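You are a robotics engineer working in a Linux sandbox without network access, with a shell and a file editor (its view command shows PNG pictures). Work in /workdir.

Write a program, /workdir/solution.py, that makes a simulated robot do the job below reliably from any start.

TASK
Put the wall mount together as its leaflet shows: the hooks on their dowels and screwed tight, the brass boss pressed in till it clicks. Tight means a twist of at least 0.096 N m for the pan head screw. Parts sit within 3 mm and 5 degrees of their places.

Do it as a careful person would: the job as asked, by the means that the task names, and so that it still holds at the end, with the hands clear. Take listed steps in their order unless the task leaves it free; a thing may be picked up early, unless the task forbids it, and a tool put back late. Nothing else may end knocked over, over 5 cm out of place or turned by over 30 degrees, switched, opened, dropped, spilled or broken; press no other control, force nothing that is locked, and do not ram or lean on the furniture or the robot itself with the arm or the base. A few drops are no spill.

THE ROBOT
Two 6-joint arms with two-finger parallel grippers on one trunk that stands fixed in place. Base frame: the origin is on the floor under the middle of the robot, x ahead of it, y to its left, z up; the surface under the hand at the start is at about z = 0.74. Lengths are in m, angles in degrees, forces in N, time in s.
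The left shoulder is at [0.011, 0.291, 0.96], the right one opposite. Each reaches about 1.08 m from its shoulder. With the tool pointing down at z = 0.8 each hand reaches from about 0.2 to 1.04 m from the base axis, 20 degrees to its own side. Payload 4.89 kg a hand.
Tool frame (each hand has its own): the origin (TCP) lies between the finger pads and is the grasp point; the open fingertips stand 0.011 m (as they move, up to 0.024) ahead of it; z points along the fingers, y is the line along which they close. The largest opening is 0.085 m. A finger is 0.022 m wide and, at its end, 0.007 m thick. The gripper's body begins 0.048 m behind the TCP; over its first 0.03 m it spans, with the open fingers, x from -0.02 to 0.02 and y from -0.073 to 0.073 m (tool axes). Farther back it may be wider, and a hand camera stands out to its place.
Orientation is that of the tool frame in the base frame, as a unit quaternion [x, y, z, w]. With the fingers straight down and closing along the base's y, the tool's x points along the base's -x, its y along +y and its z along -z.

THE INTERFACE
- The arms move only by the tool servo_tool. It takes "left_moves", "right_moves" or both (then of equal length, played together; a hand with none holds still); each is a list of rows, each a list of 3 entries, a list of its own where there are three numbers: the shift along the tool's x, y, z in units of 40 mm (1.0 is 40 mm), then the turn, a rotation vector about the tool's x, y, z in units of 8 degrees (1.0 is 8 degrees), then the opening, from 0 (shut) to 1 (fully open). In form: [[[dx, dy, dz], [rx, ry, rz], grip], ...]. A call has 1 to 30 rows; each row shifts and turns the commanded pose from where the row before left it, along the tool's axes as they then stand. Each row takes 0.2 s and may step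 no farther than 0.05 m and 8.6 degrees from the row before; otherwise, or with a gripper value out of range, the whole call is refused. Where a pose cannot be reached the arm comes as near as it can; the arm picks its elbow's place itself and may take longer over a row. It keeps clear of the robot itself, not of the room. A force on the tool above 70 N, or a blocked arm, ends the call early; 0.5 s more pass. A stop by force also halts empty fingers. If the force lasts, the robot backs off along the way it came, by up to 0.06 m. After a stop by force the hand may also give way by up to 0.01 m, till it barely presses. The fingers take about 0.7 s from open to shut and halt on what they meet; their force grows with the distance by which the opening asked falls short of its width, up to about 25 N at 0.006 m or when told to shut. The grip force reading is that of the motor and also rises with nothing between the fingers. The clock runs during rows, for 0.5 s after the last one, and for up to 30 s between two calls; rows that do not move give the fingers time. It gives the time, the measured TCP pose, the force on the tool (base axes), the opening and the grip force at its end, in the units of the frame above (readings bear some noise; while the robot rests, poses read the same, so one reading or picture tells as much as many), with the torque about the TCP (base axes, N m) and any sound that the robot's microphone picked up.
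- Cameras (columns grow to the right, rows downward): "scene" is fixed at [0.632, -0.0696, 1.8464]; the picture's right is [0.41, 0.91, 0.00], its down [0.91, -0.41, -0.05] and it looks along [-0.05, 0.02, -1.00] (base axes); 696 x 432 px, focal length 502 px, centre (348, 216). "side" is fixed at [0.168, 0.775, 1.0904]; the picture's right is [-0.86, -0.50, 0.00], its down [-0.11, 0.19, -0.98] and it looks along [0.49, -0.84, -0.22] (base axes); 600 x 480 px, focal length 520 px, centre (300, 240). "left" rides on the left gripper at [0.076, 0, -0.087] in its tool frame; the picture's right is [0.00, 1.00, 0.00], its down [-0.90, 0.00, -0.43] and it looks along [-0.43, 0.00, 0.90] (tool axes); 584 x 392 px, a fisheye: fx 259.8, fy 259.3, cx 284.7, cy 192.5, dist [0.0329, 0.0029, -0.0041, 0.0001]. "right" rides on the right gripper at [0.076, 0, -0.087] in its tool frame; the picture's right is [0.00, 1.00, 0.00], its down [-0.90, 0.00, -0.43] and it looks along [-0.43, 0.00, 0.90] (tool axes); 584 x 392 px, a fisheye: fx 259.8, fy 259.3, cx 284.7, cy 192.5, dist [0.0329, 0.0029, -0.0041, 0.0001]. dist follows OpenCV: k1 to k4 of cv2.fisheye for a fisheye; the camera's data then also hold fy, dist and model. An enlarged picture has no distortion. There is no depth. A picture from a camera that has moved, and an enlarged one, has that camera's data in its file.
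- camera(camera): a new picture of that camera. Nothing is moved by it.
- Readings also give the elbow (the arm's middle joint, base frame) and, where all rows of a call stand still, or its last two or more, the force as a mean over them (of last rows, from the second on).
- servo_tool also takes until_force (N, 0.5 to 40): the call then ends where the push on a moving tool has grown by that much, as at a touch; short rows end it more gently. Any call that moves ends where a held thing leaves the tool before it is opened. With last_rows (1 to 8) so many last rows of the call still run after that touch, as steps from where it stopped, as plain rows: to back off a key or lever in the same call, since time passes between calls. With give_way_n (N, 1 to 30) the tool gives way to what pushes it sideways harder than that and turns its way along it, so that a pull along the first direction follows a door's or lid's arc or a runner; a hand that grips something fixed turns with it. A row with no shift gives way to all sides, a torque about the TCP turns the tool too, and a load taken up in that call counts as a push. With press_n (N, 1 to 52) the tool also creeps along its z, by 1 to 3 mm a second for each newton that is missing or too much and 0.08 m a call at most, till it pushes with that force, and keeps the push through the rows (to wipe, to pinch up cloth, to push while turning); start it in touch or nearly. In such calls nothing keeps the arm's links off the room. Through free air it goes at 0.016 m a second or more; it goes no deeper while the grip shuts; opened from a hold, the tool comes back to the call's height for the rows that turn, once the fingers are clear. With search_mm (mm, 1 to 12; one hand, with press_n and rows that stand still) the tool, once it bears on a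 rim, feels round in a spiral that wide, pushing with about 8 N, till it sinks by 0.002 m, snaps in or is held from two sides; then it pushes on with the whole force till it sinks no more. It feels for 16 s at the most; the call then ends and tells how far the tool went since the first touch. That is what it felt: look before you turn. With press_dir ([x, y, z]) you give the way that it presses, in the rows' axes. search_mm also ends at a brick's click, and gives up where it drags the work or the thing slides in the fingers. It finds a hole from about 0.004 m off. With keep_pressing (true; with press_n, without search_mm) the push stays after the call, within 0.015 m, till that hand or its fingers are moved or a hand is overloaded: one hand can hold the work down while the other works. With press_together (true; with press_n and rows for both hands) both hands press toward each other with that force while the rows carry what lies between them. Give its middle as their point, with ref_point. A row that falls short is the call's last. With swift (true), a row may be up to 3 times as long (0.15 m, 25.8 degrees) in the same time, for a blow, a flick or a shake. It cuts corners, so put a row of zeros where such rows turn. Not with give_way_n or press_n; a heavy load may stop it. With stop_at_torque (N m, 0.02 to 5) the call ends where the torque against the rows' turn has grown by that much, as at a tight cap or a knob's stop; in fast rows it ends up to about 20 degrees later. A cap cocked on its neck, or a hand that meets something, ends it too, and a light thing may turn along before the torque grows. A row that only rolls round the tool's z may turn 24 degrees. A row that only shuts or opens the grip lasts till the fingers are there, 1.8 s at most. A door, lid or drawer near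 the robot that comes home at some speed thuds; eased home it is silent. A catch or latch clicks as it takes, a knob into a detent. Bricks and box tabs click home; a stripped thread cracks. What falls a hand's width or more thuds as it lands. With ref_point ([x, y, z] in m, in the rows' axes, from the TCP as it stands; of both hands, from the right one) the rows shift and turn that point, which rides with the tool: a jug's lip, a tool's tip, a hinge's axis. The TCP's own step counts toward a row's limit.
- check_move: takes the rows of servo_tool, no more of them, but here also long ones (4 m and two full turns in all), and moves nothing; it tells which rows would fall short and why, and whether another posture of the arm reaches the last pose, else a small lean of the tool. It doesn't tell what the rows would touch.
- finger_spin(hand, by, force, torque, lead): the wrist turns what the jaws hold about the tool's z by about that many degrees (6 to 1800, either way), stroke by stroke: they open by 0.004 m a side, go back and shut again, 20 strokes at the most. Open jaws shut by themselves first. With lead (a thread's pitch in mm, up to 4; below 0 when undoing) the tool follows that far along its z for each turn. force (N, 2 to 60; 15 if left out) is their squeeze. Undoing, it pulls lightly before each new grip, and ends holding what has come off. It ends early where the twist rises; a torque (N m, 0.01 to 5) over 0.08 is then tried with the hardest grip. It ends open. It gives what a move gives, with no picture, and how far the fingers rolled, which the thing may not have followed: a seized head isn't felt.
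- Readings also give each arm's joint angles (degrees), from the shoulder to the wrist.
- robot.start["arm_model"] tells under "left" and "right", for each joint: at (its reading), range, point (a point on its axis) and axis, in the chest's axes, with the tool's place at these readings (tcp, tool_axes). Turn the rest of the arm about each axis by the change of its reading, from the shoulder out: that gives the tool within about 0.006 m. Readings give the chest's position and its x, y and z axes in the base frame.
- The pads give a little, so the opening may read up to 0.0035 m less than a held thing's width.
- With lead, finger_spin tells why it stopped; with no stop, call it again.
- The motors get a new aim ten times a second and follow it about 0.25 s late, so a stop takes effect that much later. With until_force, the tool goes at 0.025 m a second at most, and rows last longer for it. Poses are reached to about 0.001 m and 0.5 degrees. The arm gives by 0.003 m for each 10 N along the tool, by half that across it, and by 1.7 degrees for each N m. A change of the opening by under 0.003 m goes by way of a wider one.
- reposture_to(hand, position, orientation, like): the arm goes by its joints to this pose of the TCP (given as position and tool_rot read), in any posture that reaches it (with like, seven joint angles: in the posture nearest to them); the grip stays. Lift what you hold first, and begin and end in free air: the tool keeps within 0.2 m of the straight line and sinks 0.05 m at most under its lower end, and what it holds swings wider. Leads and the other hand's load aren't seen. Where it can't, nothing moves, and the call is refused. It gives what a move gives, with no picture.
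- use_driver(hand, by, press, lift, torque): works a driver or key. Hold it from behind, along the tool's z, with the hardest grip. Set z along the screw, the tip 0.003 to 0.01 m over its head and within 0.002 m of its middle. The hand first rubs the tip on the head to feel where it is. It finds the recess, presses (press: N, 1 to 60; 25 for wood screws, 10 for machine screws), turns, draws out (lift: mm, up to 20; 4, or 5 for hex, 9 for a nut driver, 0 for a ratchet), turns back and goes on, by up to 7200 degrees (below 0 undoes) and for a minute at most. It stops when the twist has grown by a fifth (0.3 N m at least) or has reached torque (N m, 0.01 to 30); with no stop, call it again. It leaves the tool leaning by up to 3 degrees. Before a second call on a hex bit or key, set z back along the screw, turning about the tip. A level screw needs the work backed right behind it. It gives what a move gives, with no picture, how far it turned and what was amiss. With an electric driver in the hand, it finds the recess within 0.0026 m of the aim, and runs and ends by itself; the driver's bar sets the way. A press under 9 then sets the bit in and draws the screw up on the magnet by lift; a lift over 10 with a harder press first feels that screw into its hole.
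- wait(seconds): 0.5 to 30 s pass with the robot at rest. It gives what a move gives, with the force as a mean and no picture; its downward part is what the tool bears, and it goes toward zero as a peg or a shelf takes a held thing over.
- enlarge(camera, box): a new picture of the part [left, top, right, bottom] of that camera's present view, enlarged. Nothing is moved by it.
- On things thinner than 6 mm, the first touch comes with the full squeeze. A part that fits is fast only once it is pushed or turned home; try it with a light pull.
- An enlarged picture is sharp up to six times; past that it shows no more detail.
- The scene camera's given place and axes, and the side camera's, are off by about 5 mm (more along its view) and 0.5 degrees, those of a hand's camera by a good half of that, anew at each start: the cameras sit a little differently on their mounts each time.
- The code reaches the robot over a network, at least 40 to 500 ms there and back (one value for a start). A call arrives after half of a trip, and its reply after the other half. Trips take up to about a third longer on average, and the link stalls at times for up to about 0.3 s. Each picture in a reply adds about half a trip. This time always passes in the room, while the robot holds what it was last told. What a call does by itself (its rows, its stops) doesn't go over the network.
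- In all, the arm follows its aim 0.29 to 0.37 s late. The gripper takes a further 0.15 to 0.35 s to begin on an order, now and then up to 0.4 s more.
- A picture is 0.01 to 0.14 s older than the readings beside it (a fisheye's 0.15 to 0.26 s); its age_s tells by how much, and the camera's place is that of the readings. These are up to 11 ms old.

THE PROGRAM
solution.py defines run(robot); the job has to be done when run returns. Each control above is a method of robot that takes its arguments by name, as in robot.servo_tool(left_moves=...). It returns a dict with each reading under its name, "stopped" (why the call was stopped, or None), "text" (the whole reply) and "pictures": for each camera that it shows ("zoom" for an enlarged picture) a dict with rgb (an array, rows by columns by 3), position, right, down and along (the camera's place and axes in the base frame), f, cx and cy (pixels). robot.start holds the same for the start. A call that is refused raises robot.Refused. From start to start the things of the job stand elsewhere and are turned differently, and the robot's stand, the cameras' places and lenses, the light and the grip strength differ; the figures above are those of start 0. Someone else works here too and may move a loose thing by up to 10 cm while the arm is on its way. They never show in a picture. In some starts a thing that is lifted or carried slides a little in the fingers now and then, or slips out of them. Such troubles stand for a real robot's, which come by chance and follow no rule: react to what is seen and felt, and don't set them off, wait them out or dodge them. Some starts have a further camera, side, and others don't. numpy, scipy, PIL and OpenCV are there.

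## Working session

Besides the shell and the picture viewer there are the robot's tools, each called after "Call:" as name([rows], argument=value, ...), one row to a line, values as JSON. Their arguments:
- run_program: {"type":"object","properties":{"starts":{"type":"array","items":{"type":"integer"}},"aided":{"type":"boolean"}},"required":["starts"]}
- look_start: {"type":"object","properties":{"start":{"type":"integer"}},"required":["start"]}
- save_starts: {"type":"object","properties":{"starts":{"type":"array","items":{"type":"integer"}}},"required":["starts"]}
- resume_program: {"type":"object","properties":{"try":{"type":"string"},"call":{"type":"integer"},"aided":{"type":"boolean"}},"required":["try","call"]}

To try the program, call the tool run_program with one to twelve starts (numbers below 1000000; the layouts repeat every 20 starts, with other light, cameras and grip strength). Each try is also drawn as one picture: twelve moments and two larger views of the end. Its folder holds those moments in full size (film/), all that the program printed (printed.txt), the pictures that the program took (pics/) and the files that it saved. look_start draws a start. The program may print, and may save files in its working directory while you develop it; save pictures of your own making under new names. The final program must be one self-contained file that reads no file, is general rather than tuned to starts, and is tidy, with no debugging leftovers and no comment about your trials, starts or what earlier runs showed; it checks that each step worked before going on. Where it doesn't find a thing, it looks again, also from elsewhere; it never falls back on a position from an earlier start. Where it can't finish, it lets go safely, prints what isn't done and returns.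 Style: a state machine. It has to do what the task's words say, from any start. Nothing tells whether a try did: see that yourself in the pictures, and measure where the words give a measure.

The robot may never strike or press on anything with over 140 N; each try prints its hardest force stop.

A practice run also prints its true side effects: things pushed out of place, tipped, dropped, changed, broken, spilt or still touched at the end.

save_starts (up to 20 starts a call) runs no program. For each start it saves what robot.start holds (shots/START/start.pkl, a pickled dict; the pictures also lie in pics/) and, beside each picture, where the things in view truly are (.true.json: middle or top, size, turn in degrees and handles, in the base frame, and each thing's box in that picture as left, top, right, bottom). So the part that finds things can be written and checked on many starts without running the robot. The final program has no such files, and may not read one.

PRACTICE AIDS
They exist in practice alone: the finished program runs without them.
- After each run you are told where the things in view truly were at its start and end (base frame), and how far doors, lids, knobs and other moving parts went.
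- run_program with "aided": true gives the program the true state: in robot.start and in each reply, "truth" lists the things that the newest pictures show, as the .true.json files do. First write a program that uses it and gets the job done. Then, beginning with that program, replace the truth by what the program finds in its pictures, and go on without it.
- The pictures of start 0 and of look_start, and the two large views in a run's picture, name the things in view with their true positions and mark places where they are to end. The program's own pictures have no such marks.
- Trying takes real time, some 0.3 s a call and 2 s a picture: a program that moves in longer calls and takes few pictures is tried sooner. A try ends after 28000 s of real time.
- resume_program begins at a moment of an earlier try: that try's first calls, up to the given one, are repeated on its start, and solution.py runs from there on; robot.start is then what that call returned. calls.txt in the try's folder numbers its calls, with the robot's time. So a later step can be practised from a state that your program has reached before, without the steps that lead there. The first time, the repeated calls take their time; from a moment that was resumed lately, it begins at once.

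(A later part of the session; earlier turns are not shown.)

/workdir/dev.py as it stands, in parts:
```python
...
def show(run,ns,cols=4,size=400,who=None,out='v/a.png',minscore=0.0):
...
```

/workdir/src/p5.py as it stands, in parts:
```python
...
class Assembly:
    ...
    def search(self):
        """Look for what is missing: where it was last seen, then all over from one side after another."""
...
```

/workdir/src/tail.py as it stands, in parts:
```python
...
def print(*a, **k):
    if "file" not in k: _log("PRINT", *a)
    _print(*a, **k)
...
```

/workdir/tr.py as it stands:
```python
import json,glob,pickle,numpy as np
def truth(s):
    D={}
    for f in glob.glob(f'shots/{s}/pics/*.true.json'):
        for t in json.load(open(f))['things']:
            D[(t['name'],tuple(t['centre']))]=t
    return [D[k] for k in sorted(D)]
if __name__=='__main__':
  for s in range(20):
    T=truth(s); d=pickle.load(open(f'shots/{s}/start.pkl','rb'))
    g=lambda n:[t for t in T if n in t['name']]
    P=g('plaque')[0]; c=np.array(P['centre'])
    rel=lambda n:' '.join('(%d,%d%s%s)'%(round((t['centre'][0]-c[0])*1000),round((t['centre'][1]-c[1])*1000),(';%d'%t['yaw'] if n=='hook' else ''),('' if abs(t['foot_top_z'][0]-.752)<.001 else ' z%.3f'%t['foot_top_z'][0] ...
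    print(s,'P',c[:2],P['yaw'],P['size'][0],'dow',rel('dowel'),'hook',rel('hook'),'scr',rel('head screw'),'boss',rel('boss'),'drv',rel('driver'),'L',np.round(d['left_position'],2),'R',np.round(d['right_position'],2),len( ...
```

```bash
cd /workdir; ls runs | sed 's/_start.*//' | uniq -c; for r in 013; do python3 sm.py $r; done | cut -c1-260
```

```text
      1 002
      1 003
      1 004
      1 005
      1 006
      1 007
      1 008
      6 009
      4 010
      1 011
      8 012
      4 013
      4 014
===== runs/013_start1
   0 right dowel: FIN CAL SUR APP PIC AIM?(0.47 d1 r1) INS... AIM?(0.55 d0 r0) INS... AIM?(0.56 d0 r0) INS... REL CHE
 156 left dowel: APP PIC AIM?(0.53 d1 r2) INS... AIM(0.61 d1 r1) INS. REL CHE
 209 right hook: APP PIC AIM(0.58 d0 r0) INS. REL CHE
 254 left hook: APP PIC AIM(0.56 d0 r1) INS. REL CHE
 295 left screw: APP PIC AIM(0.78 d1 r3) INS. REL CHE
 335 right screw: APP PIC AIM(0.74 d1 r1) INS. REL CHE
 363 left screw: APP PIC AIM(0.59 d2 r1) DRI h0.7 768 796 314!twist has  TRY WIT h-0.4
 554 right screw: AIM(0.59 d4 r2) DRI h0.5 382 848 530!twist has  TRY WIT h0.1
 751 screwdriver back: AIM(0.57 d2 r1) INS. REL CHE
 788 the boss: APP PIC AIM?(0.67 d2 r1) INS... REL CHE PRE <snap> CHE FIN END 881.5
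===== runs/013_start10
   0 right dowel: FIN CAL SUR APP PIC AIM(0.57 d1 r1) INS.. REL CHE
 105 left dowel: APP PIC AIM(0.57 d2 r0) INS... AIM(0.56 d1 r1) INS... AIM?(0.55 d0 r1) INS... AIM(0.52 d1 r1) INS... REL CHE
 234 right hook: APP PIC AIM(0.62 d2 r0) INS. REL CHE
 272 left hook: APP PIC AIM(0.56 d1 r0) INS. REL CHE
 312 left screw: APP PIC AIM(0.30 d4 r8) INS. REL CHE
 352 right screw: APP PIC AIM(0.35 d1 r2) INS. REL CHE
 382 left screw: APP PIC AIM(0.49 d1 r1) DRI h1.7 319 781 772!twist has  TRY WIT h0.4
 598 right screw: AIM(0.60 d6 r2) DRI h0.8 639 720 502!twist has  TRY WIT h0.6
 792 screwdriver back: AIM(0.52 d4 r1) INS. REL CHE
 821 the boss: APP PIC AIM?(0.77 d2 r1) INS... REL CHE PRE <snap> CHE FIN END 911.0
===== runs/013_start16
   0 right dowel: FIN CAL SUR APP PIC AIM(0.48 d1 r1) INS. REL CHE
  93 left dowel: APP PIC AIM(0.52 d1 r2) INS. REL CHE
 119 right hook: APP PIC AIM(0.51 d1 r1) INS. REL CHE
 154 left hook: APP PIC AIM(0.53 d1 r0) INS. REL CHE
 189 left screw: APP PIC AIM(0.77 d1 r2) INS. REL CHE
 229 right screw: APP PIC AIM(0.75 d1 r1) INS. REL CHE
 256 left screw: APP PIC AIM(0.60 d1 r1) DRI h0.6 660 744 572!twist has  TRY WIT h1.2
 458 right screw: AIM(0.61 d8 r4) DRI h0.4 642 451 744 49!twist has  TRY WIT h0.7
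 675 screwdriver back: AIM(0.59 d6 r3) INS. REL CHE
 702 the boss: APP PIC AIM?(0.73 d1 r1) INS... REL CHE PRE <snap> CHE FIN END 786.0
===== runs/013_start17
   0 right dowel: FIN CAL SUR APP PIC AIM(0.57 d0 r1) INS... AIM?(0.62 d1 r1) INS... AIM?(0.58 d0 r1) INS... REL CHE
 198 left dowel: APP PIC AIM(0.57 d2 r1) INS. REL CHE
 238 right hook: APP PIC AIM(0.56 d1 r0) INS. REL CHE
 281 left hook: APP PIC AIM(0.50 d1 r0) INS. REL CHE
 320 left screw: APP PIC AIM(0.69 d1 r2) INS. REL CHE
 363 right screw: APP PIC AIM(0.67 d0 r3) INS. REL CHE
 411 left screw: APP PIC AIM(0.64 d2 r1) DRI h1.2 476 730 183!bit has fo WIT h0.1 [[the screw is not yet down and tight]] REC AIM(0.60 d9 r4) DRI h0.6 0!bit has fo WIT h0.6 [[the screw is not yet down and tight]] REC AIM(0.60 d3 r2) DRI h1.1 41!bit has le WIT 
 806 screwdriver back: AIM(0.51 d1 r0) INS. REL CHE
 841 left screw: APP PIC AIM(0.61 d3 r1) DRI h1.0 283!twist has  TRY WIT h0.7
 968 right screw: AIM(0.60 d1 r1) DRI h0.7 594 785 643!twist has  TRY WIT h0.5
1186 screwdriver back: AIM(0.56 d6 r2) INS. REL CHE
1219 the boss: APP PIC AIM(0.68 d2 r1) INS.. REL CHE PRE <snap> CHE FIN END 1315.0
```

```bash
cd /workdir; grep -h "fit fit_held\|fit measure\|left the fingers\|slipped" runs/0{08,09,10,11,12,13}_start*/log.txt /dev/null -H | python3 -c "
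import sys,re
for l in sys.stdin:
    m=re.search(r'(\S+)/log.txt:\s*(\S+) .*fit \w+ (\w+) .*\] (\S+) seen \S+ at .* d \[(.*)\] dr \[(.*)\]',l)
    if not m: print(l.strip()[:200]); continue
    d=[float(x) for x in m[5].split()]; r=[float(x) for x in m[6].split()]
    if sum(x*x for x in d)**.5>3: print(m[1],m[2],m[3],m[4],d,r)
"
```

```text
runs/010_start0 460.6 DRIVER 0.62 [-3.42, 1.53, 1.18] [0.62, 1.8, 0.03]
runs/010_start0 610.0 DRIVER 0.57 [5.63, 0.37, 5.03] [0.1, -3.24, -0.37]
runs/010_start1 86.1 DOWEL 0.35 [1.14, 0.76, 3.93] [0.86, -2.22, -0.19]
runs/010_start1 86.1 DOWEL 0.37 [1.28, 0.73, -3.99] [0.78, -2.67, -0.21]
runs/010_start1 86.1 DOWEL 0.34 [4.61, 0.72, -0.35] [0.76, -9.85, -0.12]
runs/010_start1 86.1 DOWEL 0.31 [-3.05, 0.65, 0.19] [1.1, 5.43, -0.02]
runs/010_start1 86.1 DOWEL 0.34 [4.81, 0.67, -0.18] [0.7, -1.38, -0.1]
runs/010_start1 86.1 DOWEL 0.28 [4.53, 0.57, -0.22] [0.61, -2.9, -0.06]
runs/010_start1 86.1 DOWEL 0.40 [-1.9, 0.62, -4.05] [0.58, 4.03, -0.06]
runs/010_start1 86.1 DOWEL 0.30 [-3.14, 0.68, -3.84] [1.08, 5.77, -0.01]
runs/010_start1 86.1 DOWEL 0.11 [0.43, -0.35, 3.4] [-0.87, 1.64, 0.08]
runs/010_start1 86.1 DOWEL 0.33 [-5.79, 0.01, 0.71] [-0.14, 9.19, 0.1]
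runs/010_start1 86.1 DOWEL 0.35 [0.65, 0.76, 3.64] [0.82, -9.88, -0.07]
runs/010_start1 86.1 DOWEL 0.07 [-0.89, 0.43, -2.89] [0.74, -0.96, 0.18]
runs/010_start1 86.1 DOWEL 0.23 [-0.09, 0.68, -4.27] [0.96, 0.66, 0.02]
runs/010_start1 86.1 DOWEL 0.12 [1.69, 0.51, 3.26] [0.63, -6.83, 0.11]
runs/010_start1 86.1 DOWEL 0.32 [3.83, -0.03, -1.14] [-0.49, -5.29, -0.02]
runs/010_start1 86.1 DOWEL 0.10 [3.13, 0.24, -0.73] [0.31, -5.56, 0.02]
runs/010_start1 86.1 DOWEL 0.04 [3.01, 0.66, -0.57] [0.81, 0.9, -0.1]
runs/010_start1 86.1 DOWEL 0.33 [-2.17, -0.07, 4.88] [-0.32, 1.34, 0.09]
runs/010_start1 86.1 DOWEL 0.07 [2.53, -0.36, 1.89] [-0.76, -3.53, -0.11]
runs/010_start1 86.1 DOWEL 0.05 [-1.71, 0.19, -2.67] [0.28, 4.8, -0.04]
runs/010_start1 86.1 DOWEL 0.34 [-5.78, 0.0, 4.68] [-0.1, 9.2, 0.1]
runs/010_start1 86.1 DOWEL 0.28 [0.34, 0.59, 3.64] [0.64, -2.13, 0.02]
runs/010_start1 86.1 DOWEL 0.15 [4.26, 0.81, -0.3] [0.99, -3.03, -0.0]
runs/010_start1 86.1 DOWEL 0.04 [-3.52, 0.26, -1.06] [0.3, 7.9, -0.09]
runs/010_start1 86.1 DOWEL 0.06 [-4.4, 0.23, -2.76] [0.41, 9.3, -0.05]
runs/010_start1 86.1 DOWEL 0.35 [3.2, -0.05, 1.14] [-0.39, 1.13, -0.05]
runs/010_start1 86.1 DOWEL 0.32 [-6.22, 0.05, -0.22] [-0.01, 19.03, 0.05]
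runs/010_start1 86.1 DOWEL 0.05 [0.68, -0.18, 3.85] [-0.67, -2.01, 0.22]
runs/010_start1 86.1 DOWEL 0.14 [-4.98, 0.34, -0.1] [0.61, 7.79, -0.12]
runs/010_start1 86.1 DOWEL 0.07 [-2.44, -0.29, 2.49] [-0.38, 2.02, 0.02]
runs/010_start1 86.1 DOWEL 0.03 [4.07, 0.45, -0.9] [0.62, -7.19, -0.1]
runs/010_start1 86.1 DOWEL 0.16 [3.67, 0.28, -1.24] [0.39, -5.36, -0.1]
runs/010_start1 86.1 DOWEL 0.20 [-2.46, 0.74, -1.66] [1.08, 1.75, 0.26]
runs/010_start1 86.1 DOWEL 0.10 [4.74, -0.24, 2.21] [-0.66, -7.69, 0.07]
runs/010_start1 86.1 DOWEL 0.13 [-3.7, 0.08, 1.89] [0.06, 2.92, 0.05]
runs/010_start1 86.1 DOWEL 0.10 [-1.47, 0.61, -2.57] [1.04, 4.52, 0.12]
runs/010_start1 86.1 DOWEL 0.09 [-5.23, 0.26, -4.1] [0.19, 10.74, 0.08]
runs/010_start1 86.1 DOWEL 0.04 [2.88, -0.27, -4.54] [-0.21, -0.24, 0.11]
runs/010_start1 86.1 DOWEL 0.12 [4.07, 0.25, 0.43] [0.3, 0.33, -0.11]
runs/010_start1 86.1 DOWEL 0.27 [4.24, 0.23, -1.68] [-0.13, -10.2, 0.18]
runs/010_start1 86.1 DOWEL 0.11 [-1.26, 0.52, -3.74] [0.82, 1.29, 0.31]
runs/010_start1 86.1 DOWEL 0.17 [-2.58, 0.62, 2.27] [0.79, 2.03, 0.16]
runs/010_start2 655.9 BOSS 0.32 [-0.7, 1.94, 3.15] [6.69, 3.16, -0.08]
runs/010_start2 655.9 BOSS 0.62 [-0.39, -1.98, -3.8] [-1.41, 0.71, 0.04]
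runs/010_start4 460.7 DRIVER 0.56 [-1.53, 1.24, -2.63] [0.38, 0.58, -0.37]
runs/010_start4 609.3 DRIVER 0.56 [-1.78, -0.02, -4.01] [0.05, 0.79, -0.97]
runs/012_start12 541.6 DRIVER 0.44 [-0.58, -0.61, -3.6] [-0.23, 0.08, 0.0]
runs/012_start13 112.2 DOWEL 0.48 [0.69, 0.08, 4.23] [-0.28, -1.61, -0.05]
runs/012_start13 112.2 DOWEL 0.48 [0.72, 0.39, -3.51] [0.4, -2.0, -0.02]
runs/012_start13 112.2 DOWEL 0.47 [4.33, 0.05, -0.02] [-0.32, -9.53, -0.02]
runs/012_start13 112.2 DOWEL 0.23 [-4.22, 0.05, 1.02] [0.14, 7.86, -0.09]
runs/012_start13 112.2 DOWEL 0.48 [4.71, 0.4, 0.48] [0.41, -2.0, -0.08]
runs/012_start13 112.2 DOWEL 0.47 [-2.93, 0.09, 3.99] [-0.25, 6.35, -0.09]
runs/012_start13 112.2 DOWEL 0.29 [3.2, 0.13, 1.19] [0.19, -2.1, -0.05]
runs/012_start13 112.2 DOWEL 0.50 [-2.86, 0.44, -3.64] [0.53, 5.67, -0.05]
runs/012_start13 112.2 DOWEL 0.23 [3.34, 0.02, -3.13] [0.11, 0.69, -0.06]
runs/012_start13 112.2 DOWEL 0.47 [-3.26, 0.04, 3.99] [-0.32, -1.23, 0.01]
runs/012_start13 112.2 DOWEL 0.24 [-4.26, 0.03, -2.93] [0.12, 8.55, -0.09]
runs/012_start13 112.2 DOWEL 0.13 [5.74, 0.14, -1.22] [-0.26, -9.05, 0.01]
runs/012_start13 112.2 DOWEL 0.49 [4.75, 0.44, -3.35] [0.52, -2.3, -0.1]
runs/012_start13 112.2 DOWEL 0.10 [3.05, -0.3, 1.03] [-0.57, -6.08, -0.11]
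runs/012_start13 112.2 DOWEL 0.07 [-0.66, 0.15, 5.05] [-0.03, 1.05, -0.01]
runs/012_start13 112.2 DOWEL 0.21 [-2.6, -0.05, -3.87] [-0.07, 11.13, -0.05]
runs/012_start13 112.2 DOWEL 0.47 [0.33, 0.04, 3.78] [-0.33, -9.22, 0.06]
runs/012_start13 112.2 DOWEL 0.24 [-0.68, 0.02, -3.16] [0.08, 0.91, -0.06]
runs/012_start13 112.2 DOWEL 0.18 [3.89, -0.01, -0.04] [-0.26, -6.73, -0.04]
runs/012_start13 112.2 DOWEL 0.50 [1.15, 0.44, -3.6] [0.54, 5.64, -0.12]
runs/012_start13 112.2 DOWEL 0.12 [-0.25, -0.14, 3.64] [-0.39, -4.79, 0.03]
runs/012_start13 112.2 DOWEL 0.15 [3.33, 0.03, -0.34] [-0.19, -8.72, -0.06]
runs/012_start13 112.2 DOWEL 0.08 [4.12, 0.14, -1.87] [-0.08, -7.67, 0.03]
runs/012_start13 112.2 DOWEL 0.29 [-4.38, 0.18, 5.43] [0.25, 5.66, -0.06]
runs/012_start13 112.2 DOWEL 0.29 [-0.82, 0.15, 5.1] [0.2, -1.94, -0.03]
runs/012_start13 112.2 DOWEL 0.13 [3.34, 0.04, 0.2] [-0.18, -1.09, -0.08]
runs/012_start13 112.2 DOWEL 0.27 [1.55, -0.09, 4.34] [-0.2, -0.64, 0.02]
runs/012_start13 112.2 DOWEL 0.47 [-7.28, 0.04, 2.77] [-0.26, 16.53, -0.14]
runs/012_start13 112.2 DOWEL 0.12 [0.49, -0.17, 3.69] [-0.33, -4.82, 0.07]
runs/012_start13 112.2 DOWEL 0.20 [-5.13, 0.11, 0.84] [0.05, 6.84, 0.02]
runs/012_start13 112.2 DOWEL 0.15 [3.07, 0.09, 0.04] [-0.4, -3.94, -0.23]
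runs/012_start13 112.2 DOWEL 0.05 [3.21, 0.78, -0.9] [1.16, -4.85, -0.18]
runs/012_start13 112.2 DOWEL 0.23 [3.68, 0.03, -0.17] [0.02, -8.87, -0.01]
runs/012_start13 112.2 DOWEL 0.06 [3.17, 0.5, 3.24] [0.94, -5.45, -0.19]
runs/012_start13 112.2 DOWEL 0.10 [-3.1, 0.01, 1.67] [0.24, 3.92, -0.14]
runs/012_start13 112.2 DOWEL 0.19 [-5.19, 0.12, -3.14] [0.09, 7.87, 0.0]
runs/012_start13 112.2 DOWEL 0.04 [3.16, 0.73, -5.01] [0.84, -6.06, -0.13]
runs/012_start13 112.2 DOWEL 0.16 [2.34, 0.14, -2.5] [-0.25, -4.35, -0.24]
runs/012_start13 112.2 DOWEL 0.10 [3.34, 0.4, 2.14] [0.48, -0.94, -0.14]
runs/012_start13 112.2 DOWEL 0.29 [3.59, 0.13, 0.08] [0.2, -11.77, 0.0]
runs/012_start13 112.2 DOWEL 0.19 [3.17, 0.01, -4.03] [-0.05, -2.22, 0.05]
runs/012_start13 112.2 DOWEL 0.14 [-2.7, 0.31, 2.88] [0.18, 2.97, -0.12]
runs/012_start13 494.8 DRIVER 0.58 [-4.09, -0.42, 1.9] [-0.35, 1.73, -0.08]
runs/012_start13 697.5 DRIVER 0.25 [-0.6, -1.93, 6.1] [-0.93, -0.9, 1.06]
runs/012_start13 697.5 DRIVER 0.10 [6.81, -0.97, 0.66] [-0.6, -4.88, -0.37]
runs/012_start13 697.5 DRIVER 0.28 [5.86, -2.0, 1.28] [-0.82, -0.4, -0.11]
runs/012_start13 697.5 DRIVER 0.15 [-4.12, -1.56, 1.26] [-0.65, 0.6, 0.24]
runs/012_start13 697.5 DRIVER 0.49 [-3.03, -1.79, 2.43] [-0.68, 3.38, 0.54]
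runs/012_start13 697.5 DRIVER 0.08 [4.46, -1.18, 0.32] [-0.8, -2.73, -0.23]
runs/012_start13 697.5 DRIVER 0.08 [5.84, -1.88, -3.84] [-0.57, -3.01, 0.14]
runs/012_start13 697.5 DRIVER 0.09 [4.27, -1.07, -0.1] [-0.72, -3.13, -0.54]
runs/012_start13 697.5 DRIVER 0.25 [6.41, -1.93, -1.53] [-0.76, -0.89, 0.24]
runs/012_start13 697.5 DRIVER 0.13 [-5.5, -1.82, 0.77] [-0.93, 2.96, 0.84]
runs/012_start13 697.5 DRIVER 0.14 [-3.74, -1.85, -2.38] [-0.84, 0.49, 0.45]
runs/012_start13 697.5 DRIVER 0.50 [-3.18, -1.83, 6.41] [-0.66, 3.35, 1.15]
runs/012_start13 697.5 DRIVER 0.49 [-2.86, -1.72, -1.56] [-0.69, 3.38, 0.48]
runs/012_start13 697.5 DRIVER 0.27 [2.35, -1.9, 1.27] [-0.66, -0.27, 0.49]
runs/012_start13 697.5 DRIVER 0.14 [-6.56, -2.06, 1.14] [-0.75, 2.34, 0.34]
runs/012_start13 697.5 DRIVER 0.07 [2.3, -2.88, -1.35] [-1.69, -0.9, -0.21]
runs/012_start13 697.5 DRIVER 0.09 [2.72, -1.13, 1.7] [-0.68, -2.92, 0.32]
runs/012_start13 697.5 DRIVER 0.28 [2.31, -1.98, 5.23] [-0.57, -0.34, 1.28]
runs/012_start13 697.5 DRIVER 0.27 [2.24, -1.85, -2.69] [-0.7, -0.1, 0.45]
runs/012_start13 697.5 DRIVER 0.17 [-3.71, -2.24, 0.13] [-0.98, 2.22, 0.17]
runs/012_start13 697.5 DRIVER 0.18 [-9.51, -0.72, -1.96] [-0.25, 4.56, 0.1]
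runs/012_start13 697.5 DRIVER 0.05 [1.86, -2.38, -1.12] [-1.14, -0.78, -0.39]
runs/012_start13 697.5 DRIVER 0.19 [-1.43, -2.1, 2.38] [-1.09, 2.0, 0.25]
runs/012_start13 697.5 DRIVER 0.16 [-5.77, -2.23, -0.87] [-0.78, 2.41, -0.01]
runs/012_start13 697.5 DRIVER 0.10 [5.57, -2.3, 0.13] [-1.06, -2.78, 0.05]
runs/012_start13 697.5 DRIVER 0.18 [-5.94, -1.71, 0.3] [-0.81, 2.99, 0.91]
runs/012_start13 697.5 DRIVER 0.15 [-2.38, -1.96, -0.57] [-0.95, 1.4, 0.18]
runs/012_start13 697.5 DRIVER 0.03 [1.85, 2.64, -1.1] [1.04, -2.53, 0.33]
runs/012_start13 697.5 DRIVER 0.03 [0.59, -3.38, -1.44] [-1.52, 1.03, 0.83]
runs/012_start13 697.5 DRIVER 0.11 [2.99, -1.86, -0.74] [-0.86, -1.16, -0.64]
runs/012_start13 697.5 DRIVER 0.11 [4.49, -1.19, 1.22] [-0.77, -3.87, 0.15]
runs/012_start13 697.5 DRIVER 0.20 [0.83, -2.14, 2.86] [-0.96, 1.74, 0.11]
runs/012_start13 697.5 DRIVER 0.16 [-3.85, -2.28, 2.13] [-0.88, 2.74, 0.08]
runs/012_start13 697.5 DRIVER 0.07 [1.87, -2.63, 1.14] [-1.32, 0.03, -0.38]
runs/012_start13 697.5 DRIVER 0.15 [2.92, -1.84, -1.45] [-0.72, -0.1, 0.03]
runs/012_start13 697.5 DRIVER 0.03 [0.33, -3.06, 1.45] [-1.57, 1.45, 0.39]
runs/012_start13 697.5 DRIVER 0.03 [0.21, -4.62, -0.76] [-2.23, 0.02, 1.12]
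runs/012_start13 697.5 DRIVER 0.50 [4.86, -1.83, 0.53] [-0.81, -4.58, -0.46]
runs/012_start13 697.5 DRIVER 0.22 [-9.75, -2.04, 1.27] [-1.16, 5.34, 0.49]
runs/012_start13 697.5 DRIVER 0.06 [-0.67, -3.0, 0.96] [-1.37, 1.89, -0.17]
runs/012_start13 697.5 DRIVER 0.03 [0.45, -0.29, -4.04] [-0.49, -0.22, 0.07]
runs/012_start13 697.5 DRIVER 0.02 [-0.4, -3.38, -1.93] [-1.46, 0.44, 0.63]
runs/012_start13 697.5 DRIVER 0.18 [2.29, 0.18, -2.28] [0.02, -3.1, -0.43]
runs/012_start13 697.5 DRIVER 0.04 [-0.43, -4.48, 2.99] [-2.14, 3.04, 0.49]
runs/012_start13 697.5 DRIVER 0.50 [4.71, -1.91, 4.52] [-0.72, -4.61, 0.48]
runs/012_start13 697.5 DRIVER 0.10 [2.31, -0.77, -3.92] [-0.2, -3.09, -0.44]
runs/012_start13 697.5 DRIVER 0.50 [5.02, -1.76, -3.45] [-0.81, -4.58, -0.48]
runs/012_start13 697.5 DRIVER 0.14 [-7.11, -2.08, 5.24] [-0.86, 3.51, -0.25]
runs/012_start13 697.5 DRIVER 0.05 [0.17, -3.06, 1.83] [-1.5, 2.15, -0.37]
runs/012_start13 697.5 DRIVER 0.16 [-7.08, -2.1, -1.81] [-1.03, 4.5, -0.28]
runs/012_start13 697.5 DRIVER 0.05 [-1.4, -3.29, 0.99] [-1.66, 1.23, -0.48]
runs/012_start13 697.5 DRIVER 0.03 [1.33, -3.87, -2.64] [-2.16, -0.96, 1.03]
runs/012_start13 697.5 DRIVER 0.01 [-0.9, -2.81, 2.6] [-1.68, 3.04, 0.5]
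runs/012_start13 744.0 DRIVER 0.57 [-4.11, 0.77, 0.37] [0.36, 1.73, -0.33]
runs/012_start15 135.8 DOWEL 0.50 [0.13, -0.2, 4.29] [-1.02, -0.96, 0.09]
runs/012_start15 135.8 DOWEL 0.49 [0.14, -0.07, -3.39] [-0.8, -1.46, 0.07]
runs/012_start15 135.8 DOWEL 0.49 [-3.48, -0.08, 0.35] [-0.82, 6.5, 0.07]
runs/012_start15 135.8 DOWEL 0.49 [3.75, -0.2, 0.03] [-1.01, -8.91, 0.11]
runs/012_start15 135.8 DOWEL 0.49 [-3.87, -0.21, 0.28] [-1.0, -0.89, 0.16]
runs/012_start15 135.8 DOWEL 0.49 [4.14, -0.06, 0.61] [-0.78, -1.52, -0.01]
runs/012_start15 135.8 DOWEL 0.50 [-3.49, -0.08, 4.33] [-0.79, 6.57, 0.06]
runs/012_start15 135.8 DOWEL 0.38 [3.21, 0.71, 3.17] [0.93, -6.29, 0.06]
runs/012_start15 135.8 DOWEL 0.49 [-3.47, -0.08, -3.64] [-0.78, 6.51, 0.08]
runs/012_start15 135.8 DOWEL 0.49 [3.75, -0.06, -3.66] [-0.76, -9.39, 0.07]
runs/012_start15 135.8 DOWEL 0.49 [-3.7, -0.16, 4.06] [-0.36, -0.96, 0.3]
runs/012_start15 135.8 DOWEL 0.19 [-4.6, -0.17, -3.1] [-0.26, 10.11, 0.02]
runs/012_start15 135.8 DOWEL 0.14 [5.09, -0.11, -0.73] [-0.39, -9.09, -0.04]
runs/012_start15 135.8 DOWEL 0.49 [4.14, -0.06, -3.37] [-0.74, -1.51, -0.01]
runs/012_start15 135.8 DOWEL 0.12 [2.66, 0.15, -2.97] [-0.25, -7.42, 0.02]
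runs/012_start15 135.8 DOWEL 0.12 [-0.42, 0.05, 3.88] [0.18, 2.54, -0.02]
runs/012_start15 135.8 DOWEL 0.09 [1.46, 0.43, -4.53] [0.21, 3.15, 0.12]
runs/012_start15 135.8 DOWEL 0.49 [-0.26, -0.23, 3.9] [-0.93, -8.65, 0.17]
runs/012_start15 135.8 DOWEL 0.28 [-0.78, -0.17, -3.35] [0.04, -2.51, -0.04]
runs/012_start15 135.8 DOWEL 0.19 [0.52, 0.8, 3.04] [0.3, -4.61, -0.16]
runs/012_start15 135.8 DOWEL 0.49 [0.54, -0.07, -3.62] [-0.76, 6.38, -0.01]
runs/012_start15 135.8 DOWEL 0.08 [4.06, -0.01, -2.31] [-0.14, -0.41, -0.0]
runs/012_start15 135.8 DOWEL 0.06 [0.31, -0.02, 4.31] [0.1, -1.87, -0.06]
runs/012_start15 135.8 DOWEL 0.32 [-1.23, -0.17, 5.48] [-0.45, -2.22, 0.04]
runs/012_start15 135.8 DOWEL 0.16 [3.16, -0.11, -0.19] [-0.1, -1.22, -0.04]
runs/012_start15 135.8 DOWEL 0.02 [-2.61, -0.62, 2.18] [-0.66, 4.41, 0.15]
runs/012_start15 135.8 DOWEL 0.11 [-0.55, 0.52, -6.19] [0.35, 1.85, 0.02]
runs/012_start15 135.8 DOWEL 0.03 [0.82, 0.09, -3.89] [-0.01, -3.2, -0.08]
runs/012_start15 135.8 DOWEL 0.10 [-1.27, 0.4, -3.74] [0.17, 14.7, 0.0]
runs/012_start15 135.8 DOWEL 0.07 [0.75, -0.42, 3.13] [-0.87, -0.83, 0.24]
runs/012_start15 135.8 DOWEL 0.06 [-3.16, -0.08, 3.82] [-0.05, 2.83, -0.02]
runs/012_start15 135.8 DOWEL 0.17 [3.04, -0.2, -0.41] [-0.51, -3.88, -0.1]
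runs/012_start15 135.8 DOWEL 0.07 [2.94, 0.21, -1.18] [1.03, -4.42, 0.08]
runs/012_start15 135.8 DOWEL 0.21 [-3.11, 0.27, -0.76] [0.47, 3.23, 0.15]
runs/012_start15 135.8 DOWEL 0.03 [-0.83, -0.32, 4.44] [-0.11, 1.86, 0.11]
runs/012_start15 135.8 DOWEL 0.09 [-2.26, 0.43, -4.29] [0.2, 2.19, 0.18]
runs/012_start15 135.8 DOWEL 0.24 [0.73, 0.16, -4.8] [-0.24, -4.02, 0.21]
runs/012_start15 135.8 DOWEL 0.09 [-3.45, 0.69, 1.25] [1.19, 6.24, 0.14]
runs/012_start15 135.8 DOWEL 0.02 [0.94, 0.33, -5.76] [0.44, -0.91, -0.05]
runs/012_start15 135.8 DOWEL 0.25 [5.21, -0.1, -3.97] [-0.29, -7.91, -0.09]
runs/012_start15 135.8 DOWEL 0.39 [3.3, 1.34, 1.71] [2.42, -14.76, -0.19]
runs/012_start15 135.8 DOWEL 0.09 [-3.78, 0.54, 0.75] [1.16, 10.77, 0.2]
runs/012_start15 135.8 DOWEL 0.23 [-3.14, -0.08, 2.91] [-0.94, 2.39, -0.43]
runs/012_start15 197.4 HOOK 0.23 [-3.0, 0.45, -0.13] [0.84, -0.33, 0.91]
runs/012_start15 197.4 HOOK 0.07 [2.85, -1.68, -2.06] [-1.57, -1.22, -1.47]
runs/012_start15 197.4 HOOK 0.15 [2.71, -1.42, -1.42] [-1.02, -3.8, -1.35]
runs/012_start15 197.4 HOOK 0.22 [-3.07, -0.39, -3.44] [-0.24, -1.03, -0.09]
runs/012_start15 197.4 HOOK 0.07 [-2.22, 1.41, -2.16] [1.23, 1.21, 0.46]
runs/012_start15 197.4 HOOK 0.11 [2.12, -2.13, -0.01] [-1.98, -2.21, -1.97]
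runs/012_start15 197.4 HOOK 0.13 [2.38, 1.34, -2.47] [1.2, -3.11, 2.31]
runs/012_start15 197.4 HOOK 0.14 [1.25, -1.17, -3.29] [-1.33, -0.94, -0.58]
runs/012_start15 197.4 HOOK 0.11 [2.06, 1.95, -3.45] [2.41, -1.11, 2.98]
runs/012_start15 197.4 HOOK 0.25 [-1.36, 0.03, -3.37] [0.22, -0.12, 0.54]
runs/012_start15 197.4 HOOK 0.57 [-4.37, -0.45, -5.85] [-0.02, 5.09, -0.3]
runs/012_start15 540.7 DRIVER 0.32 [-3.18, 0.79, -2.87] [0.25, 1.42, 0.42]
runs/012_start15 540.7 DRIVER 0.66 [-4.75, 0.72, -2.62] [0.23, 2.2, 0.38]
runs/012_start15 745.9 DRIVER 0.22 [1.77, -1.61, -1.91] [-0.57, -1.65, 0.06]
runs/012_start15 745.9 DRIVER 0.42 [-4.13, -1.76, 1.17] [-0.59, 1.21, 0.37]
runs/012_start15 745.9 DRIVER 0.36 [-4.1, -1.68, -4.06] [-0.62, 1.29, -0.06]
runs/012_start15 745.9 DRIVER 0.25 [8.24, -2.4, -2.64] [-0.92, -2.25, 0.8]
runs/012_start15 745.9 DRIVER 0.10 [-3.02, -1.47, 0.74] [-0.68, 1.91, 0.46]
runs/012_start15 745.9 DRIVER 0.57 [-0.95, -1.84, -2.64] [-0.67, 1.96, -0.25]
runs/012_start6 580.2 DRIVER 0.48 [-2.13, -1.05, -2.52] [-0.36, 0.38, -0.0]
runs/012_start6 580.2 DRIVER 0.31 [-2.0, -1.03, -2.85] [-0.36, 0.23, -0.29]
runs/012_start6 580.2 DRIVER 0.08 [4.27, 0.55, 0.45] [0.37, -3.87, -0.23]
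runs/012_start6 580.2 DRIVER 0.16 [6.14, 0.36, 2.21] [0.31, -1.37, -0.16]
runs/012_start6 580.2 DRIVER 0.47 [1.76, -1.01, -2.95] [-0.37, 0.54, 0.37]
runs/012_start6 580.2 DRIVER 0.07 [3.7, 1.11, 1.09] [0.39, -3.57, 0.25]
runs/012_start6 580.2 DRIVER 0.13 [4.54, 0.45, 0.38] [0.4, -0.4, 0.13]
runs/012_start6 580.2 DRIVER 0.13 [3.18, 0.23, -0.82] [0.22, 0.51, -0.2]
runs/012_start6 580.2 DRIVER 0.34 [2.32, -0.96, -3.24] [-0.2, -0.6, -0.19]
runs/012_start6 580.2 DRIVER 0.18 [6.1, 0.39, -3.84] [0.23, -2.64, -0.36]
runs/012_start6 580.2 DRIVER 0.07 [4.66, 0.18, -2.14] [-0.5, -2.73, -0.33]
runs/012_start6 580.2 DRIVER 0.18 [6.55, 0.48, -1.75] [0.36, -3.25, 0.25]
runs/012_start6 580.2 DRIVER 0.16 [6.64, 0.43, -1.68] [0.51, -4.44, 0.01]
runs/012_start6 580.2 DRIVER 0.17 [-3.98, -1.86, -0.25] [-0.7, 0.56, -0.17]
runs/012_start6 580.2 DRIVER 0.10 [3.5, 0.33, -1.37] [-0.48, -1.51, -0.13]
runs/012_start6 580.2 DRIVER 0.14 [2.85, 1.09, -0.33] [0.85, -3.78, 0.23]
runs/012_start6 580.2 DRIVER 0.08 [5.13, 0.24, -3.66] [0.26, -3.24, 0.05]
runs/012_start6 580.2 DRIVER 0.46 [-2.27, -1.04, 3.61] [-0.47, 0.54, 1.77]
runs/012_start6 580.2 DRIVER 0.11 [3.71, 1.31, -0.64] [0.5, -3.18, 0.12]
runs/012_start6 580.2 DRIVER 0.07 [6.2, 0.25, -1.52] [-0.17, -3.54, 0.1]
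runs/012_start6 580.2 DRIVER 0.46 [1.74, -1.0, 3.68] [-0.46, 0.52, 1.64]
runs/012_start6 580.2 DRIVER 0.04 [-1.03, -2.93, 2.98] [-1.15, 0.93, -0.38]
runs/012_start6 580.2 DRIVER 0.02 [3.16, 1.18, 1.78] [0.7, -1.13, -0.19]
runs/012_start6 580.2 DRIVER 0.14 [-4.91, -1.68, 0.38] [-0.81, 1.69, -0.02]
runs/012_start6 580.2 DRIVER 0.18 [6.93, 0.49, 2.26] [0.36, -3.41, 0.38]
runs/012_start6 580.2 DRIVER 0.17 [-4.1, -1.84, 2.01] [-0.67, 1.11, -0.46]
runs/012_start6 580.2 DRIVER 0.13 [-5.6, -1.67, 2.36] [-0.78, 2.78, -0.21]
runs/012_start6 580.2 DRIVER 0.12 [-4.74, -1.6, -0.9] [-0.54, 1.29, -0.46]
runs/012_start6 580.2 DRIVER 0.03 [1.41, -2.81, 1.09] [-0.97, -1.18, -0.39]
runs/012_start6 580.2 DRIVER 0.03 [0.5, 0.87, 3.35] [0.39, 0.68, 0.19]
runs/012_start6 580.2 DRIVER 0.06 [2.12, 1.42, 3.94] [0.22, -1.99, 0.48]
runs/012_start6 580.2 DRIVER 0.20 [3.81, 0.5, -4.06] [0.54, -3.49, -0.01]
runs/012_start6 580.2 DRIVER 0.25 [-6.81, -0.68, -3.53] [-0.19, 4.71, 0.17]
runs/012_start6 580.2 DRIVER 0.06 [1.07, 0.65, 4.26] [-0.33, 0.1, -0.59]
runs/012_start6 580.2 DRIVER 0.03 [-0.06, 2.17, 4.78] [0.87, -0.86, 0.27]
runs/012_start6 580.2 DRIVER 0.03 [2.42, -2.87, 1.08] [-1.46, -1.74, -0.52]
runs/012_start6 580.2 DRIVER 0.03 [-2.62, 1.17, 5.96] [0.79, 3.33, -0.18]
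runs/012_start6 580.2 DRIVER 0.20 [3.86, 0.48, -1.63] [0.33, -3.5, -0.14]
runs/012_start6 580.2 DRIVER 0.04 [0.84, 1.44, 2.7] [0.53, -1.4, 0.28]
runs/012_start6 580.2 DRIVER 0.18 [3.01, 0.53, -3.36] [0.67, -2.79, -0.42]
runs/012_start6 580.2 DRIVER 0.24 [-7.53, -0.93, -1.69] [-0.33, 4.55, -0.26]
runs/012_start6 580.2 DRIVER 0.03 [-3.29, 1.19, 3.73] [0.57, 2.98, 0.14]
runs/012_start6 580.2 DRIVER 0.27 [-5.26, -1.66, -3.85] [-0.56, 2.98, -0.36]
runs/012_start6 580.2 DRIVER 0.02 [1.7, 2.03, 2.56] [0.91, -1.6, 0.23]
runs/012_start6 580.2 DRIVER 0.02 [-2.98, 0.71, -0.91] [0.14, 1.25, 0.11]
runs/012_start6 580.2 DRIVER 0.01 [-3.46, 2.2, 2.48] [0.33, 4.45, -0.54]
runs/012_start6 790.1 DRIVER 0.52 [-0.66, 0.73, -3.27] [-0.03, 0.62, 0.79]
runs/012_start8 463.8 DRIVER 0.55 [-2.52, 0.44, -3.13] [0.09, 1.41, -0.34]
runs/012_start8 670.4 DRIVER 0.16 [-1.84, -0.17, 2.86] [-0.04, 0.81, -0.03]
runs/012_start8 670.4 DRIVER 0.20 [-0.56, -0.2, -3.25] [-0.09, -1.41, 0.12]
runs/012_start8 670.4 DRIVER 0.27 [-4.48, -0.13, 1.22] [-0.0, 2.39, -0.47]
runs/012_start8 670.4 DRIVER 0.12 [9.19, -0.03, -1.21] [0.03, -5.75, 0.02]
runs/012_start8 670.4 DRIVER 0.14 [0.89, -0.21, -3.11] [-0.14, -0.61, 0.12]
runs/012_start8 670.4 DRIVER 0.20 [8.44, -0.17, -1.9] [-0.14, -4.09, 0.54]
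runs/012_start8 670.4 DRIVER 0.05 [-2.89, -0.29, -1.21] [-0.06, -0.05, -0.12]
runs/012_start8 670.4 DRIVER 0.14 [4.14, -0.36, -2.8] [-0.62, -2.84, -0.14]
runs/012_start8 670.4 DRIVER 0.15 [-3.22, 0.03, -1.14] [0.2, 2.09, -0.18]
runs/012_start8 670.4 DRIVER 0.14 [-2.01, -0.02, -2.42] [0.26, 0.0, -0.06]
runs/012_start8 670.4 DRIVER 0.29 [-0.78, -0.15, -3.25] [-0.06, 1.6, -0.61]
runs/012_start8 670.4 DRIVER 0.15 [1.49, -0.27, -4.11] [-0.3, -1.5, 0.09]
runs/012_start8 670.4 DRIVER 0.20 [4.81, -0.17, -1.06] [-0.18, -4.03, 0.18]
runs/012_start8 670.4 DRIVER 0.07 [1.26, -0.44, 3.0] [-0.66, 1.34, -0.69]
runs/012_start8 670.4 DRIVER 0.24 [3.89, -0.01, -2.05] [0.05, -2.19, -0.13]
runs/012_start8 670.4 DRIVER 0.19 [4.81, -0.1, -1.39] [-0.11, -2.82, -0.19]
runs/012_start8 670.4 DRIVER 0.24 [-1.08, -0.16, -2.94] [-0.06, -0.62, 0.73]
runs/012_start8 670.4 DRIVER 0.23 [7.6, -0.09, -1.35] [-0.03, -2.78, 0.01]
runs/012_start8 670.4 DRIVER 0.14 [-3.24, 0.15, 1.12] [0.57, 1.84, -0.44]
runs/012_start8 670.4 DRIVER 0.51 [-1.48, -0.08, -4.92] [0.02, 2.01, 0.23]
runs/012_start8 769.0 BOSS 0.27 [-2.16, -2.61, -1.03] [-7.2, 4.09, 0.09]
runs/012_start9 86.9 DOWEL 0.45 [-0.33, 0.01, 3.67] [-1.69, 3.38, 0.16]
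runs/012_start9 86.9 DOWEL 0.62 [0.49, 1.4, -2.67] [-0.53, -0.64, 0.17]
runs/012_start9 571.7 DRIVER 0.61 [-3.45, 0.2, 0.61] [0.03, 1.69, -0.26]
runs/012_start9 760.1 DRIVER 0.51 [-4.01, -0.96, 1.0] [-0.26, 1.72, 0.28]
runs/013_start1 568.8 DRIVER 0.59 [-3.63, -1.0, 1.16] [-0.74, 1.72, -0.06]
runs/013_start10 338.3 SCREW 0.30 [0.88, 0.45, 3.8] [-0.27, -8.46, -0.03]
runs/013_start10 603.1 DRIVER 0.60 [-5.28, 1.36, 1.18] [0.31, 2.03, -0.34]
runs/013_start10 801.2 DRIVER 0.52 [-3.61, -0.02, -0.15] [-0.1, 1.44, 0.08]
runs/013_start16 462.5 DRIVER 0.61 [-7.84, 1.8, 0.85] [0.69, 3.52, 0.18]
runs/013_start16 682.6 DRIVER 0.59 [-6.28, -0.66, 1.01] [-0.22, 2.82, 0.05]
runs/013_start17 603.7 DRIVER 0.60 [-9.0, -1.04, 0.49] [-0.48, 4.19, 0.07]
runs/013_start17 699.7 DRIVER 0.60 [-3.09, 0.3, 0.04] [0.12, 1.8, 0.07]
runs/013_start17 805.8 DRIVER 0.61 [-9.61, -0.86, 0.97] [-0.36, 4.42, 0.23]
runs/013_start17 1195.1 DRIVER 0.56 [-6.04, 0.77, 1.32] [0.21, 2.32, 0.18]grep: runs/008_start*/log.txt: No such file or directory
grep: runs/009_start*/log.txt: No such file or directory
grep: runs/011_start*/log.txt: No such file or directory
```

```bash
cd /workdir; grep -n "DROP boss" -A70 runs/014_start2/log.txt | grep -v "err \|servo_\|pic " | cut -c1-210 | head -48; python3 -c "
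from dev import *
show('014_start2',[84,86,88],cols=3,size=450,who=['none'])"
```

```text
881: 579.2 PRINT dev: DROP boss at [-21.0, -110.0, 89.0]
884- 582.2     #344 wait r n0 {'seconds': 1} at [ -20.4 -109.8  120.6] F[ 0.3 -0.1  0.1] T[-0.01 -0.02  0.04] w48.3 
887- 584.0 truth [('dowel', [4.0, 76.0, 1.0], 101.0, 1), ('hook', [-12.0, -68.0, 37.0], -90.0, 0), ('dowel', [3.0, -68.0, 1.0], 34.0, 1), ('hook', [-12.0, 76.0, 37.0], -90.0, 0), ('screw', [-41.0, -69.0, 14.0],
888- 584.0 PRINT Setback while about to press in the boss: the boss has left the fingers
889- 584.0 == RECOVER press in the boss
892- 586.0 truth [('dowel', [4.0, 76.0, 1.0], 101.0, 1), ('hook', [-12.0, -68.0, 37.0], -90.0, 0), ('dowel', [3.0, -68.0, 1.0], 34.0, 1), ('hook', [-12.0, 76.0, 37.0], -90.0, 0), ('screw', [-41.0, -69.0, 14.0],
893- 586.0 == NEXT_STEP press in the boss
894- 586.0 == SEARCH press in the boss
898- 588.1       fit refit BOSS [84] 0.34 seen 0.75 at [-47.38 -90.51   3.29] d [1.39 1.48 0.  ] dr [-0.   -0.    9.11]
899- 588.1       fit refit BOSS [84] 0.27 seen 1.00 at [  -2.04 -257.4     1.23] d [1.93 0.72 0.  ] dr [ 0.    0.   -0.16]
900- 588.1       fit refit BOSS [84] 0.22 seen 1.00 at [140.31 -28.75 -15.41] d [-0.86  1.56  0.  ] dr [-0.    0.    0.85]
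904- 592.6       fit refit DRIVER [85] 0.64 seen 0.44 at [  63.08 -329.1   -18.37] d [-1.32  0.45  0.  ] dr [-0.41  0.56  0.  ]
905- 592.6       fit refit BOSS [85] 0.23 seen 0.68 at [  41.21 -346.45  -15.41] d [ 1.1  -1.41  0.  ] dr [0.   0.   3.08]
909- 597.8       fit refit BOSS [86] 0.44 seen 0.96 at [-45.72 -76.5    3.29] d [ 0.24 -1.    0.  ] dr [0.   0.   2.24]
910- 597.8       fit refit BOSS [86] 0.26 seen 0.64 at [ 13.32 -82.26   3.29] d [-0.71  1.48  0.  ] dr [-0.    0.    5.88]
911- 597.8       fit refit BOSS [86] 0.22 seen 0.78 at [23.62 58.76  3.29] d [0.77 0.75 0.  ] dr [ 0.    0.   -1.69]
913- 597.8       fit refit BOSS [87] 0.38 seen 0.96 at [-45.64 -76.38   3.29] d [0.08 0.11 0.  ] dr [-0.  -0.  -0.8]
917- 602.4       fit refit DRIVER [88] 0.72 seen 0.32 at [  63.7  -329.6   -18.37] d [-0.7  -0.05  0.  ] dr [-0.51  0.05 -0.  ]
918- 602.4       fit refit BOSS [88] 0.40 seen 0.89 at [-43.78 -78.8    3.29] d [-1.57  0.56  0.  ] dr [-0.  -0.  11.8]
919- 602.4       fit refit BOSS [88] 0.22 seen 0.63 at [ -57.68 -143.66  -15.41] d [ 2.15 -0.56  0.  ] dr [-0.   -0.   -0.79]
920- 602.4       fit refit BOSS [88] 0.25 seen 0.71 at [ -13.35 -184.46  -15.41] d [1.48 0.64 0.  ] dr [-0.    0.   -5.85]
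922- 602.4       fit refit BOSS [89] 0.28 seen 1.00 at [-44.57 -77.07   3.29] d [-0.79  1.73  0.  ] dr [-0.    0.    9.09]
926- 610.7       fit refit DRIVER [90] 0.64 seen 0.47 at [  63.21 -329.06  -18.37] d [-1.19  0.49  0.  ] dr [-0.34  0.47  0.  ]
930- 615.0       fit refit DRIVER [91] 0.59 seen 0.27 at [  64.14 -329.59  -18.37] d [-0.26 -0.03  0.01] dr [-0.75 -0.5   0.  ]
931- 615.0       fit refit BOSS [91] 0.22 seen 0.59 at [  40.82 -343.13  -15.41] d [ 3.71 -4.09  0.  ] dr [-0.    0.   10.39]
932- 615.0       fit refit BOSS [91] 0.23 seen 0.82 at [ 129.15 -190.53  -15.41] d [ 2.79 -1.3   0.  ] dr [-0.   -0.   -0.29]
936- 620.9       fit refit BOSS [92] 0.42 seen 0.78 at [-15.87 189.68 -15.41] d [ 0.37 -0.66  0.  ] dr [ 0.   -0.    6.61]
937- 620.9       fit refit BOSS [92] 0.26 seen 0.72 at [-61.02 146.51 -15.41] d [ 0.22 -1.83  0.  ] dr [ 0.    0.   10.88]
938- 620.9       fit refit BOSS [92] 0.32 seen 1.00 at [120.39 195.94 -15.41] d [1.44 1.47 0.  ] dr [-0.    0.    5.45]
939- 620.9       fit refit BOSS [92] 0.20 seen 0.91 at [-51.44 171.49 -15.41] d [-0.15 -1.79  0.  ] dr [ 0.   -0.    6.77]
940- 620.9       fit refit BOSS [92] 0.29 seen 1.00 at [120.71 202.69 -15.41] d [ 1.76 -0.79  0.  ] dr [0.  0.  4.5]
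944- 626.0       fit refit BOSS [93] 0.27 seen 1.00 at [121.63 193.21 -15.41] d [-0.27 -0.26  0.  ] dr [0.   0.   2.98]
945- 626.0       fit refit BOSS [93] 0.26 seen 1.00 at [140.24 149.48 -15.41] d [2.59 4.2  0.  ] dr [-0.   -0.   -6.81]
949- 631.0       fit refit DRIVER [94] 0.65 seen 0.55 at [  63.07 -328.88  -18.37] d [-1.33  0.67  0.  ] dr [-0.27  0.57  0.  ]
950- 631.0       fit refit BOSS [94] 0.21 seen 0.11 at [  92.3  -352.77  -15.41] d [0.71 0.63 0.  ] dr [-0.   0.  -1.4]
951- 631.0       fit refit BOSS [94] 0.23 seen 0.68 at [  40.88 -346.6   -15.41] d [-0.65 -1.26  0.  ] dr [-0.    0.    2.42]
```

View /workdir/v/a.png

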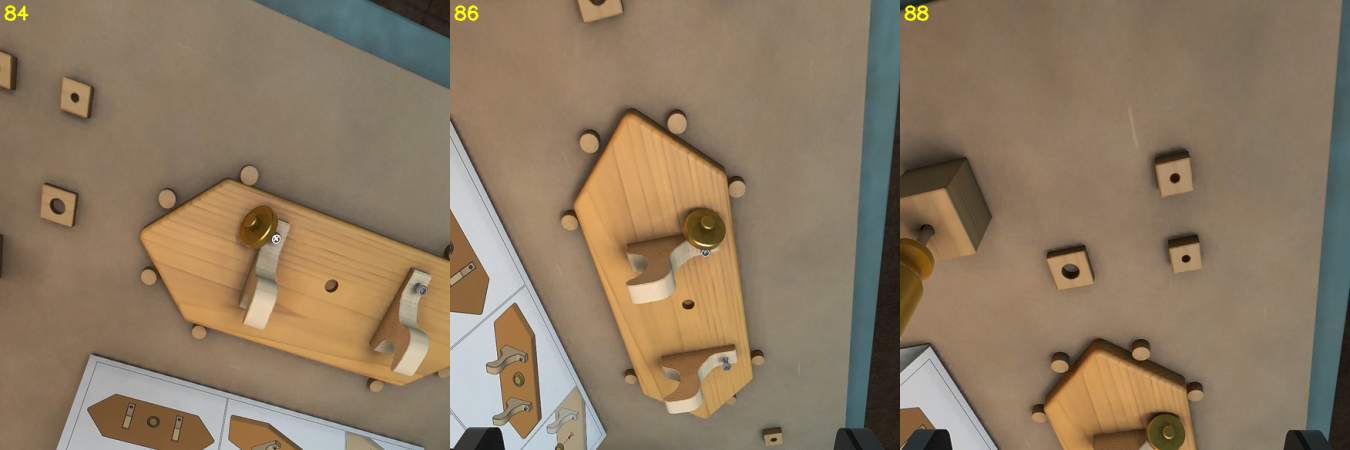

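```bash
cd /workdir; for d in runs/014_start*; do echo $d; awk '/== SEARCH/{s=1} /== (NEXT|APPR|RECOV|GIVE)/{s=0} s&&/pic /{f=$NF; pic=$3} s&&/fit refit/&&substr(f,2)+0>1000{print "   ",$4,$5,$6,f,$10,$11,$12,$13} /DROP/{print} /parts \[/&&n++{ }' $d/log.txt | cut -c1-110 | head -14; done; grep -h "truth \[" runs/014_start18/log.txt | tail -1 | cut -c1-500
```

```text
runs/014_start18
  70.5 PRINT dev: DROP dowel at [-21.0, -4.0, 23.0]
    DOWEL [24] 0.59 f1363 [-20.9 -3.21 -0.08] d
 196.9 PRINT dev: DROP hook at [7.0, 155.0, 25.0]
    HOOK [40] 0.51 f1129 [44.58 80.05 9.42] d
    HOOK [44] 0.54 f1159 [ 33.42 252.99 -18.78]
runs/014_start19
  80.6 PRINT dev: DROP dowel at [21.0, 211.0, 13.0]
    DOWEL [24] 0.58 f1338 [ 21.23 210.29 -17.99]
 200.9 PRINT dev: DROP hook at [-95.0, 104.0, 14.0]
runs/014_start2
  76.9 PRINT dev: DROP dowel at [-110.0, 380.0, 4.0]
    DOWEL [24] 0.54 f1359 [-110.27 378.76 -18.37] d
 325.2 PRINT dev: DROP hook at [-92.0, 137.0, 13.0]
 457.7 PRINT dev: DROP screw at [-76.0, -46.0, 25.0]
    SCREW [66] 0.58 f1348 [-75.89 -46.73 -18.37] d
 579.2 PRINT dev: DROP boss at [-21.0, -110.0, 89.0]
    BOSS [87] 0.38 f1411 [-45.64 -76.38 3.29] d
    BOSS [89] 0.28 f1462 [-44.57 -77.07 3.29] d
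    BOSS [100] 0.44 f1469 [-42.35 -77.13 3.29] d
    BOSS [106] 0.67 f1369 [-141.33 -38.19 1.23] d
runs/014_start3
  76.9 PRINT dev: DROP dowel at [-104.0, 69.0, 10.0]
    DOWEL [24] 0.63 f1356 [-102.96 69.27 -18.53] d
 185.6 PRINT dev: DROP hook at [65.0, 188.0, 19.0]
    HOOK [40] 0.42 f1003 [ 65.47 183.97 -18.53]
 296.9 PRINT dev: DROP screw at [-53.0, -314.0, 1.0]
    SCREW [56] 0.56 f1371 [ -52.73 -313.91 -18.53]
 405.1 PRINT dev: DROP boss at [-87.0, -124.0, 34.0]
    BOSS [72] 0.76 f1336 [ -84.57 -122.64 -15.56]
 278.2 truth [('dowel', [4.0, 69.0, 1.0], 35.0, 0), ('hook', [9.0, 66.0, 10.0], 35.0, 90), ('dowel', [4.0, -75.0, 1.0], -124.0, 1), ('hook', [-12.0, -75.0, 37.0], -90.0, 0), ('screw', [-142.0, -169.0, -4.0], 81.0, 0), ('screw', [-25.0, -395.0, -4.0], 18.0, 0), ('boss', [-170.0, 34.0, -8.0], -84.0, 0), ('screwdriver', [65.0, -329.0, 67.0], -90.0, 1), ('plaque', [-1.0, -4.0, -9.0], -90.0, 0)]
```

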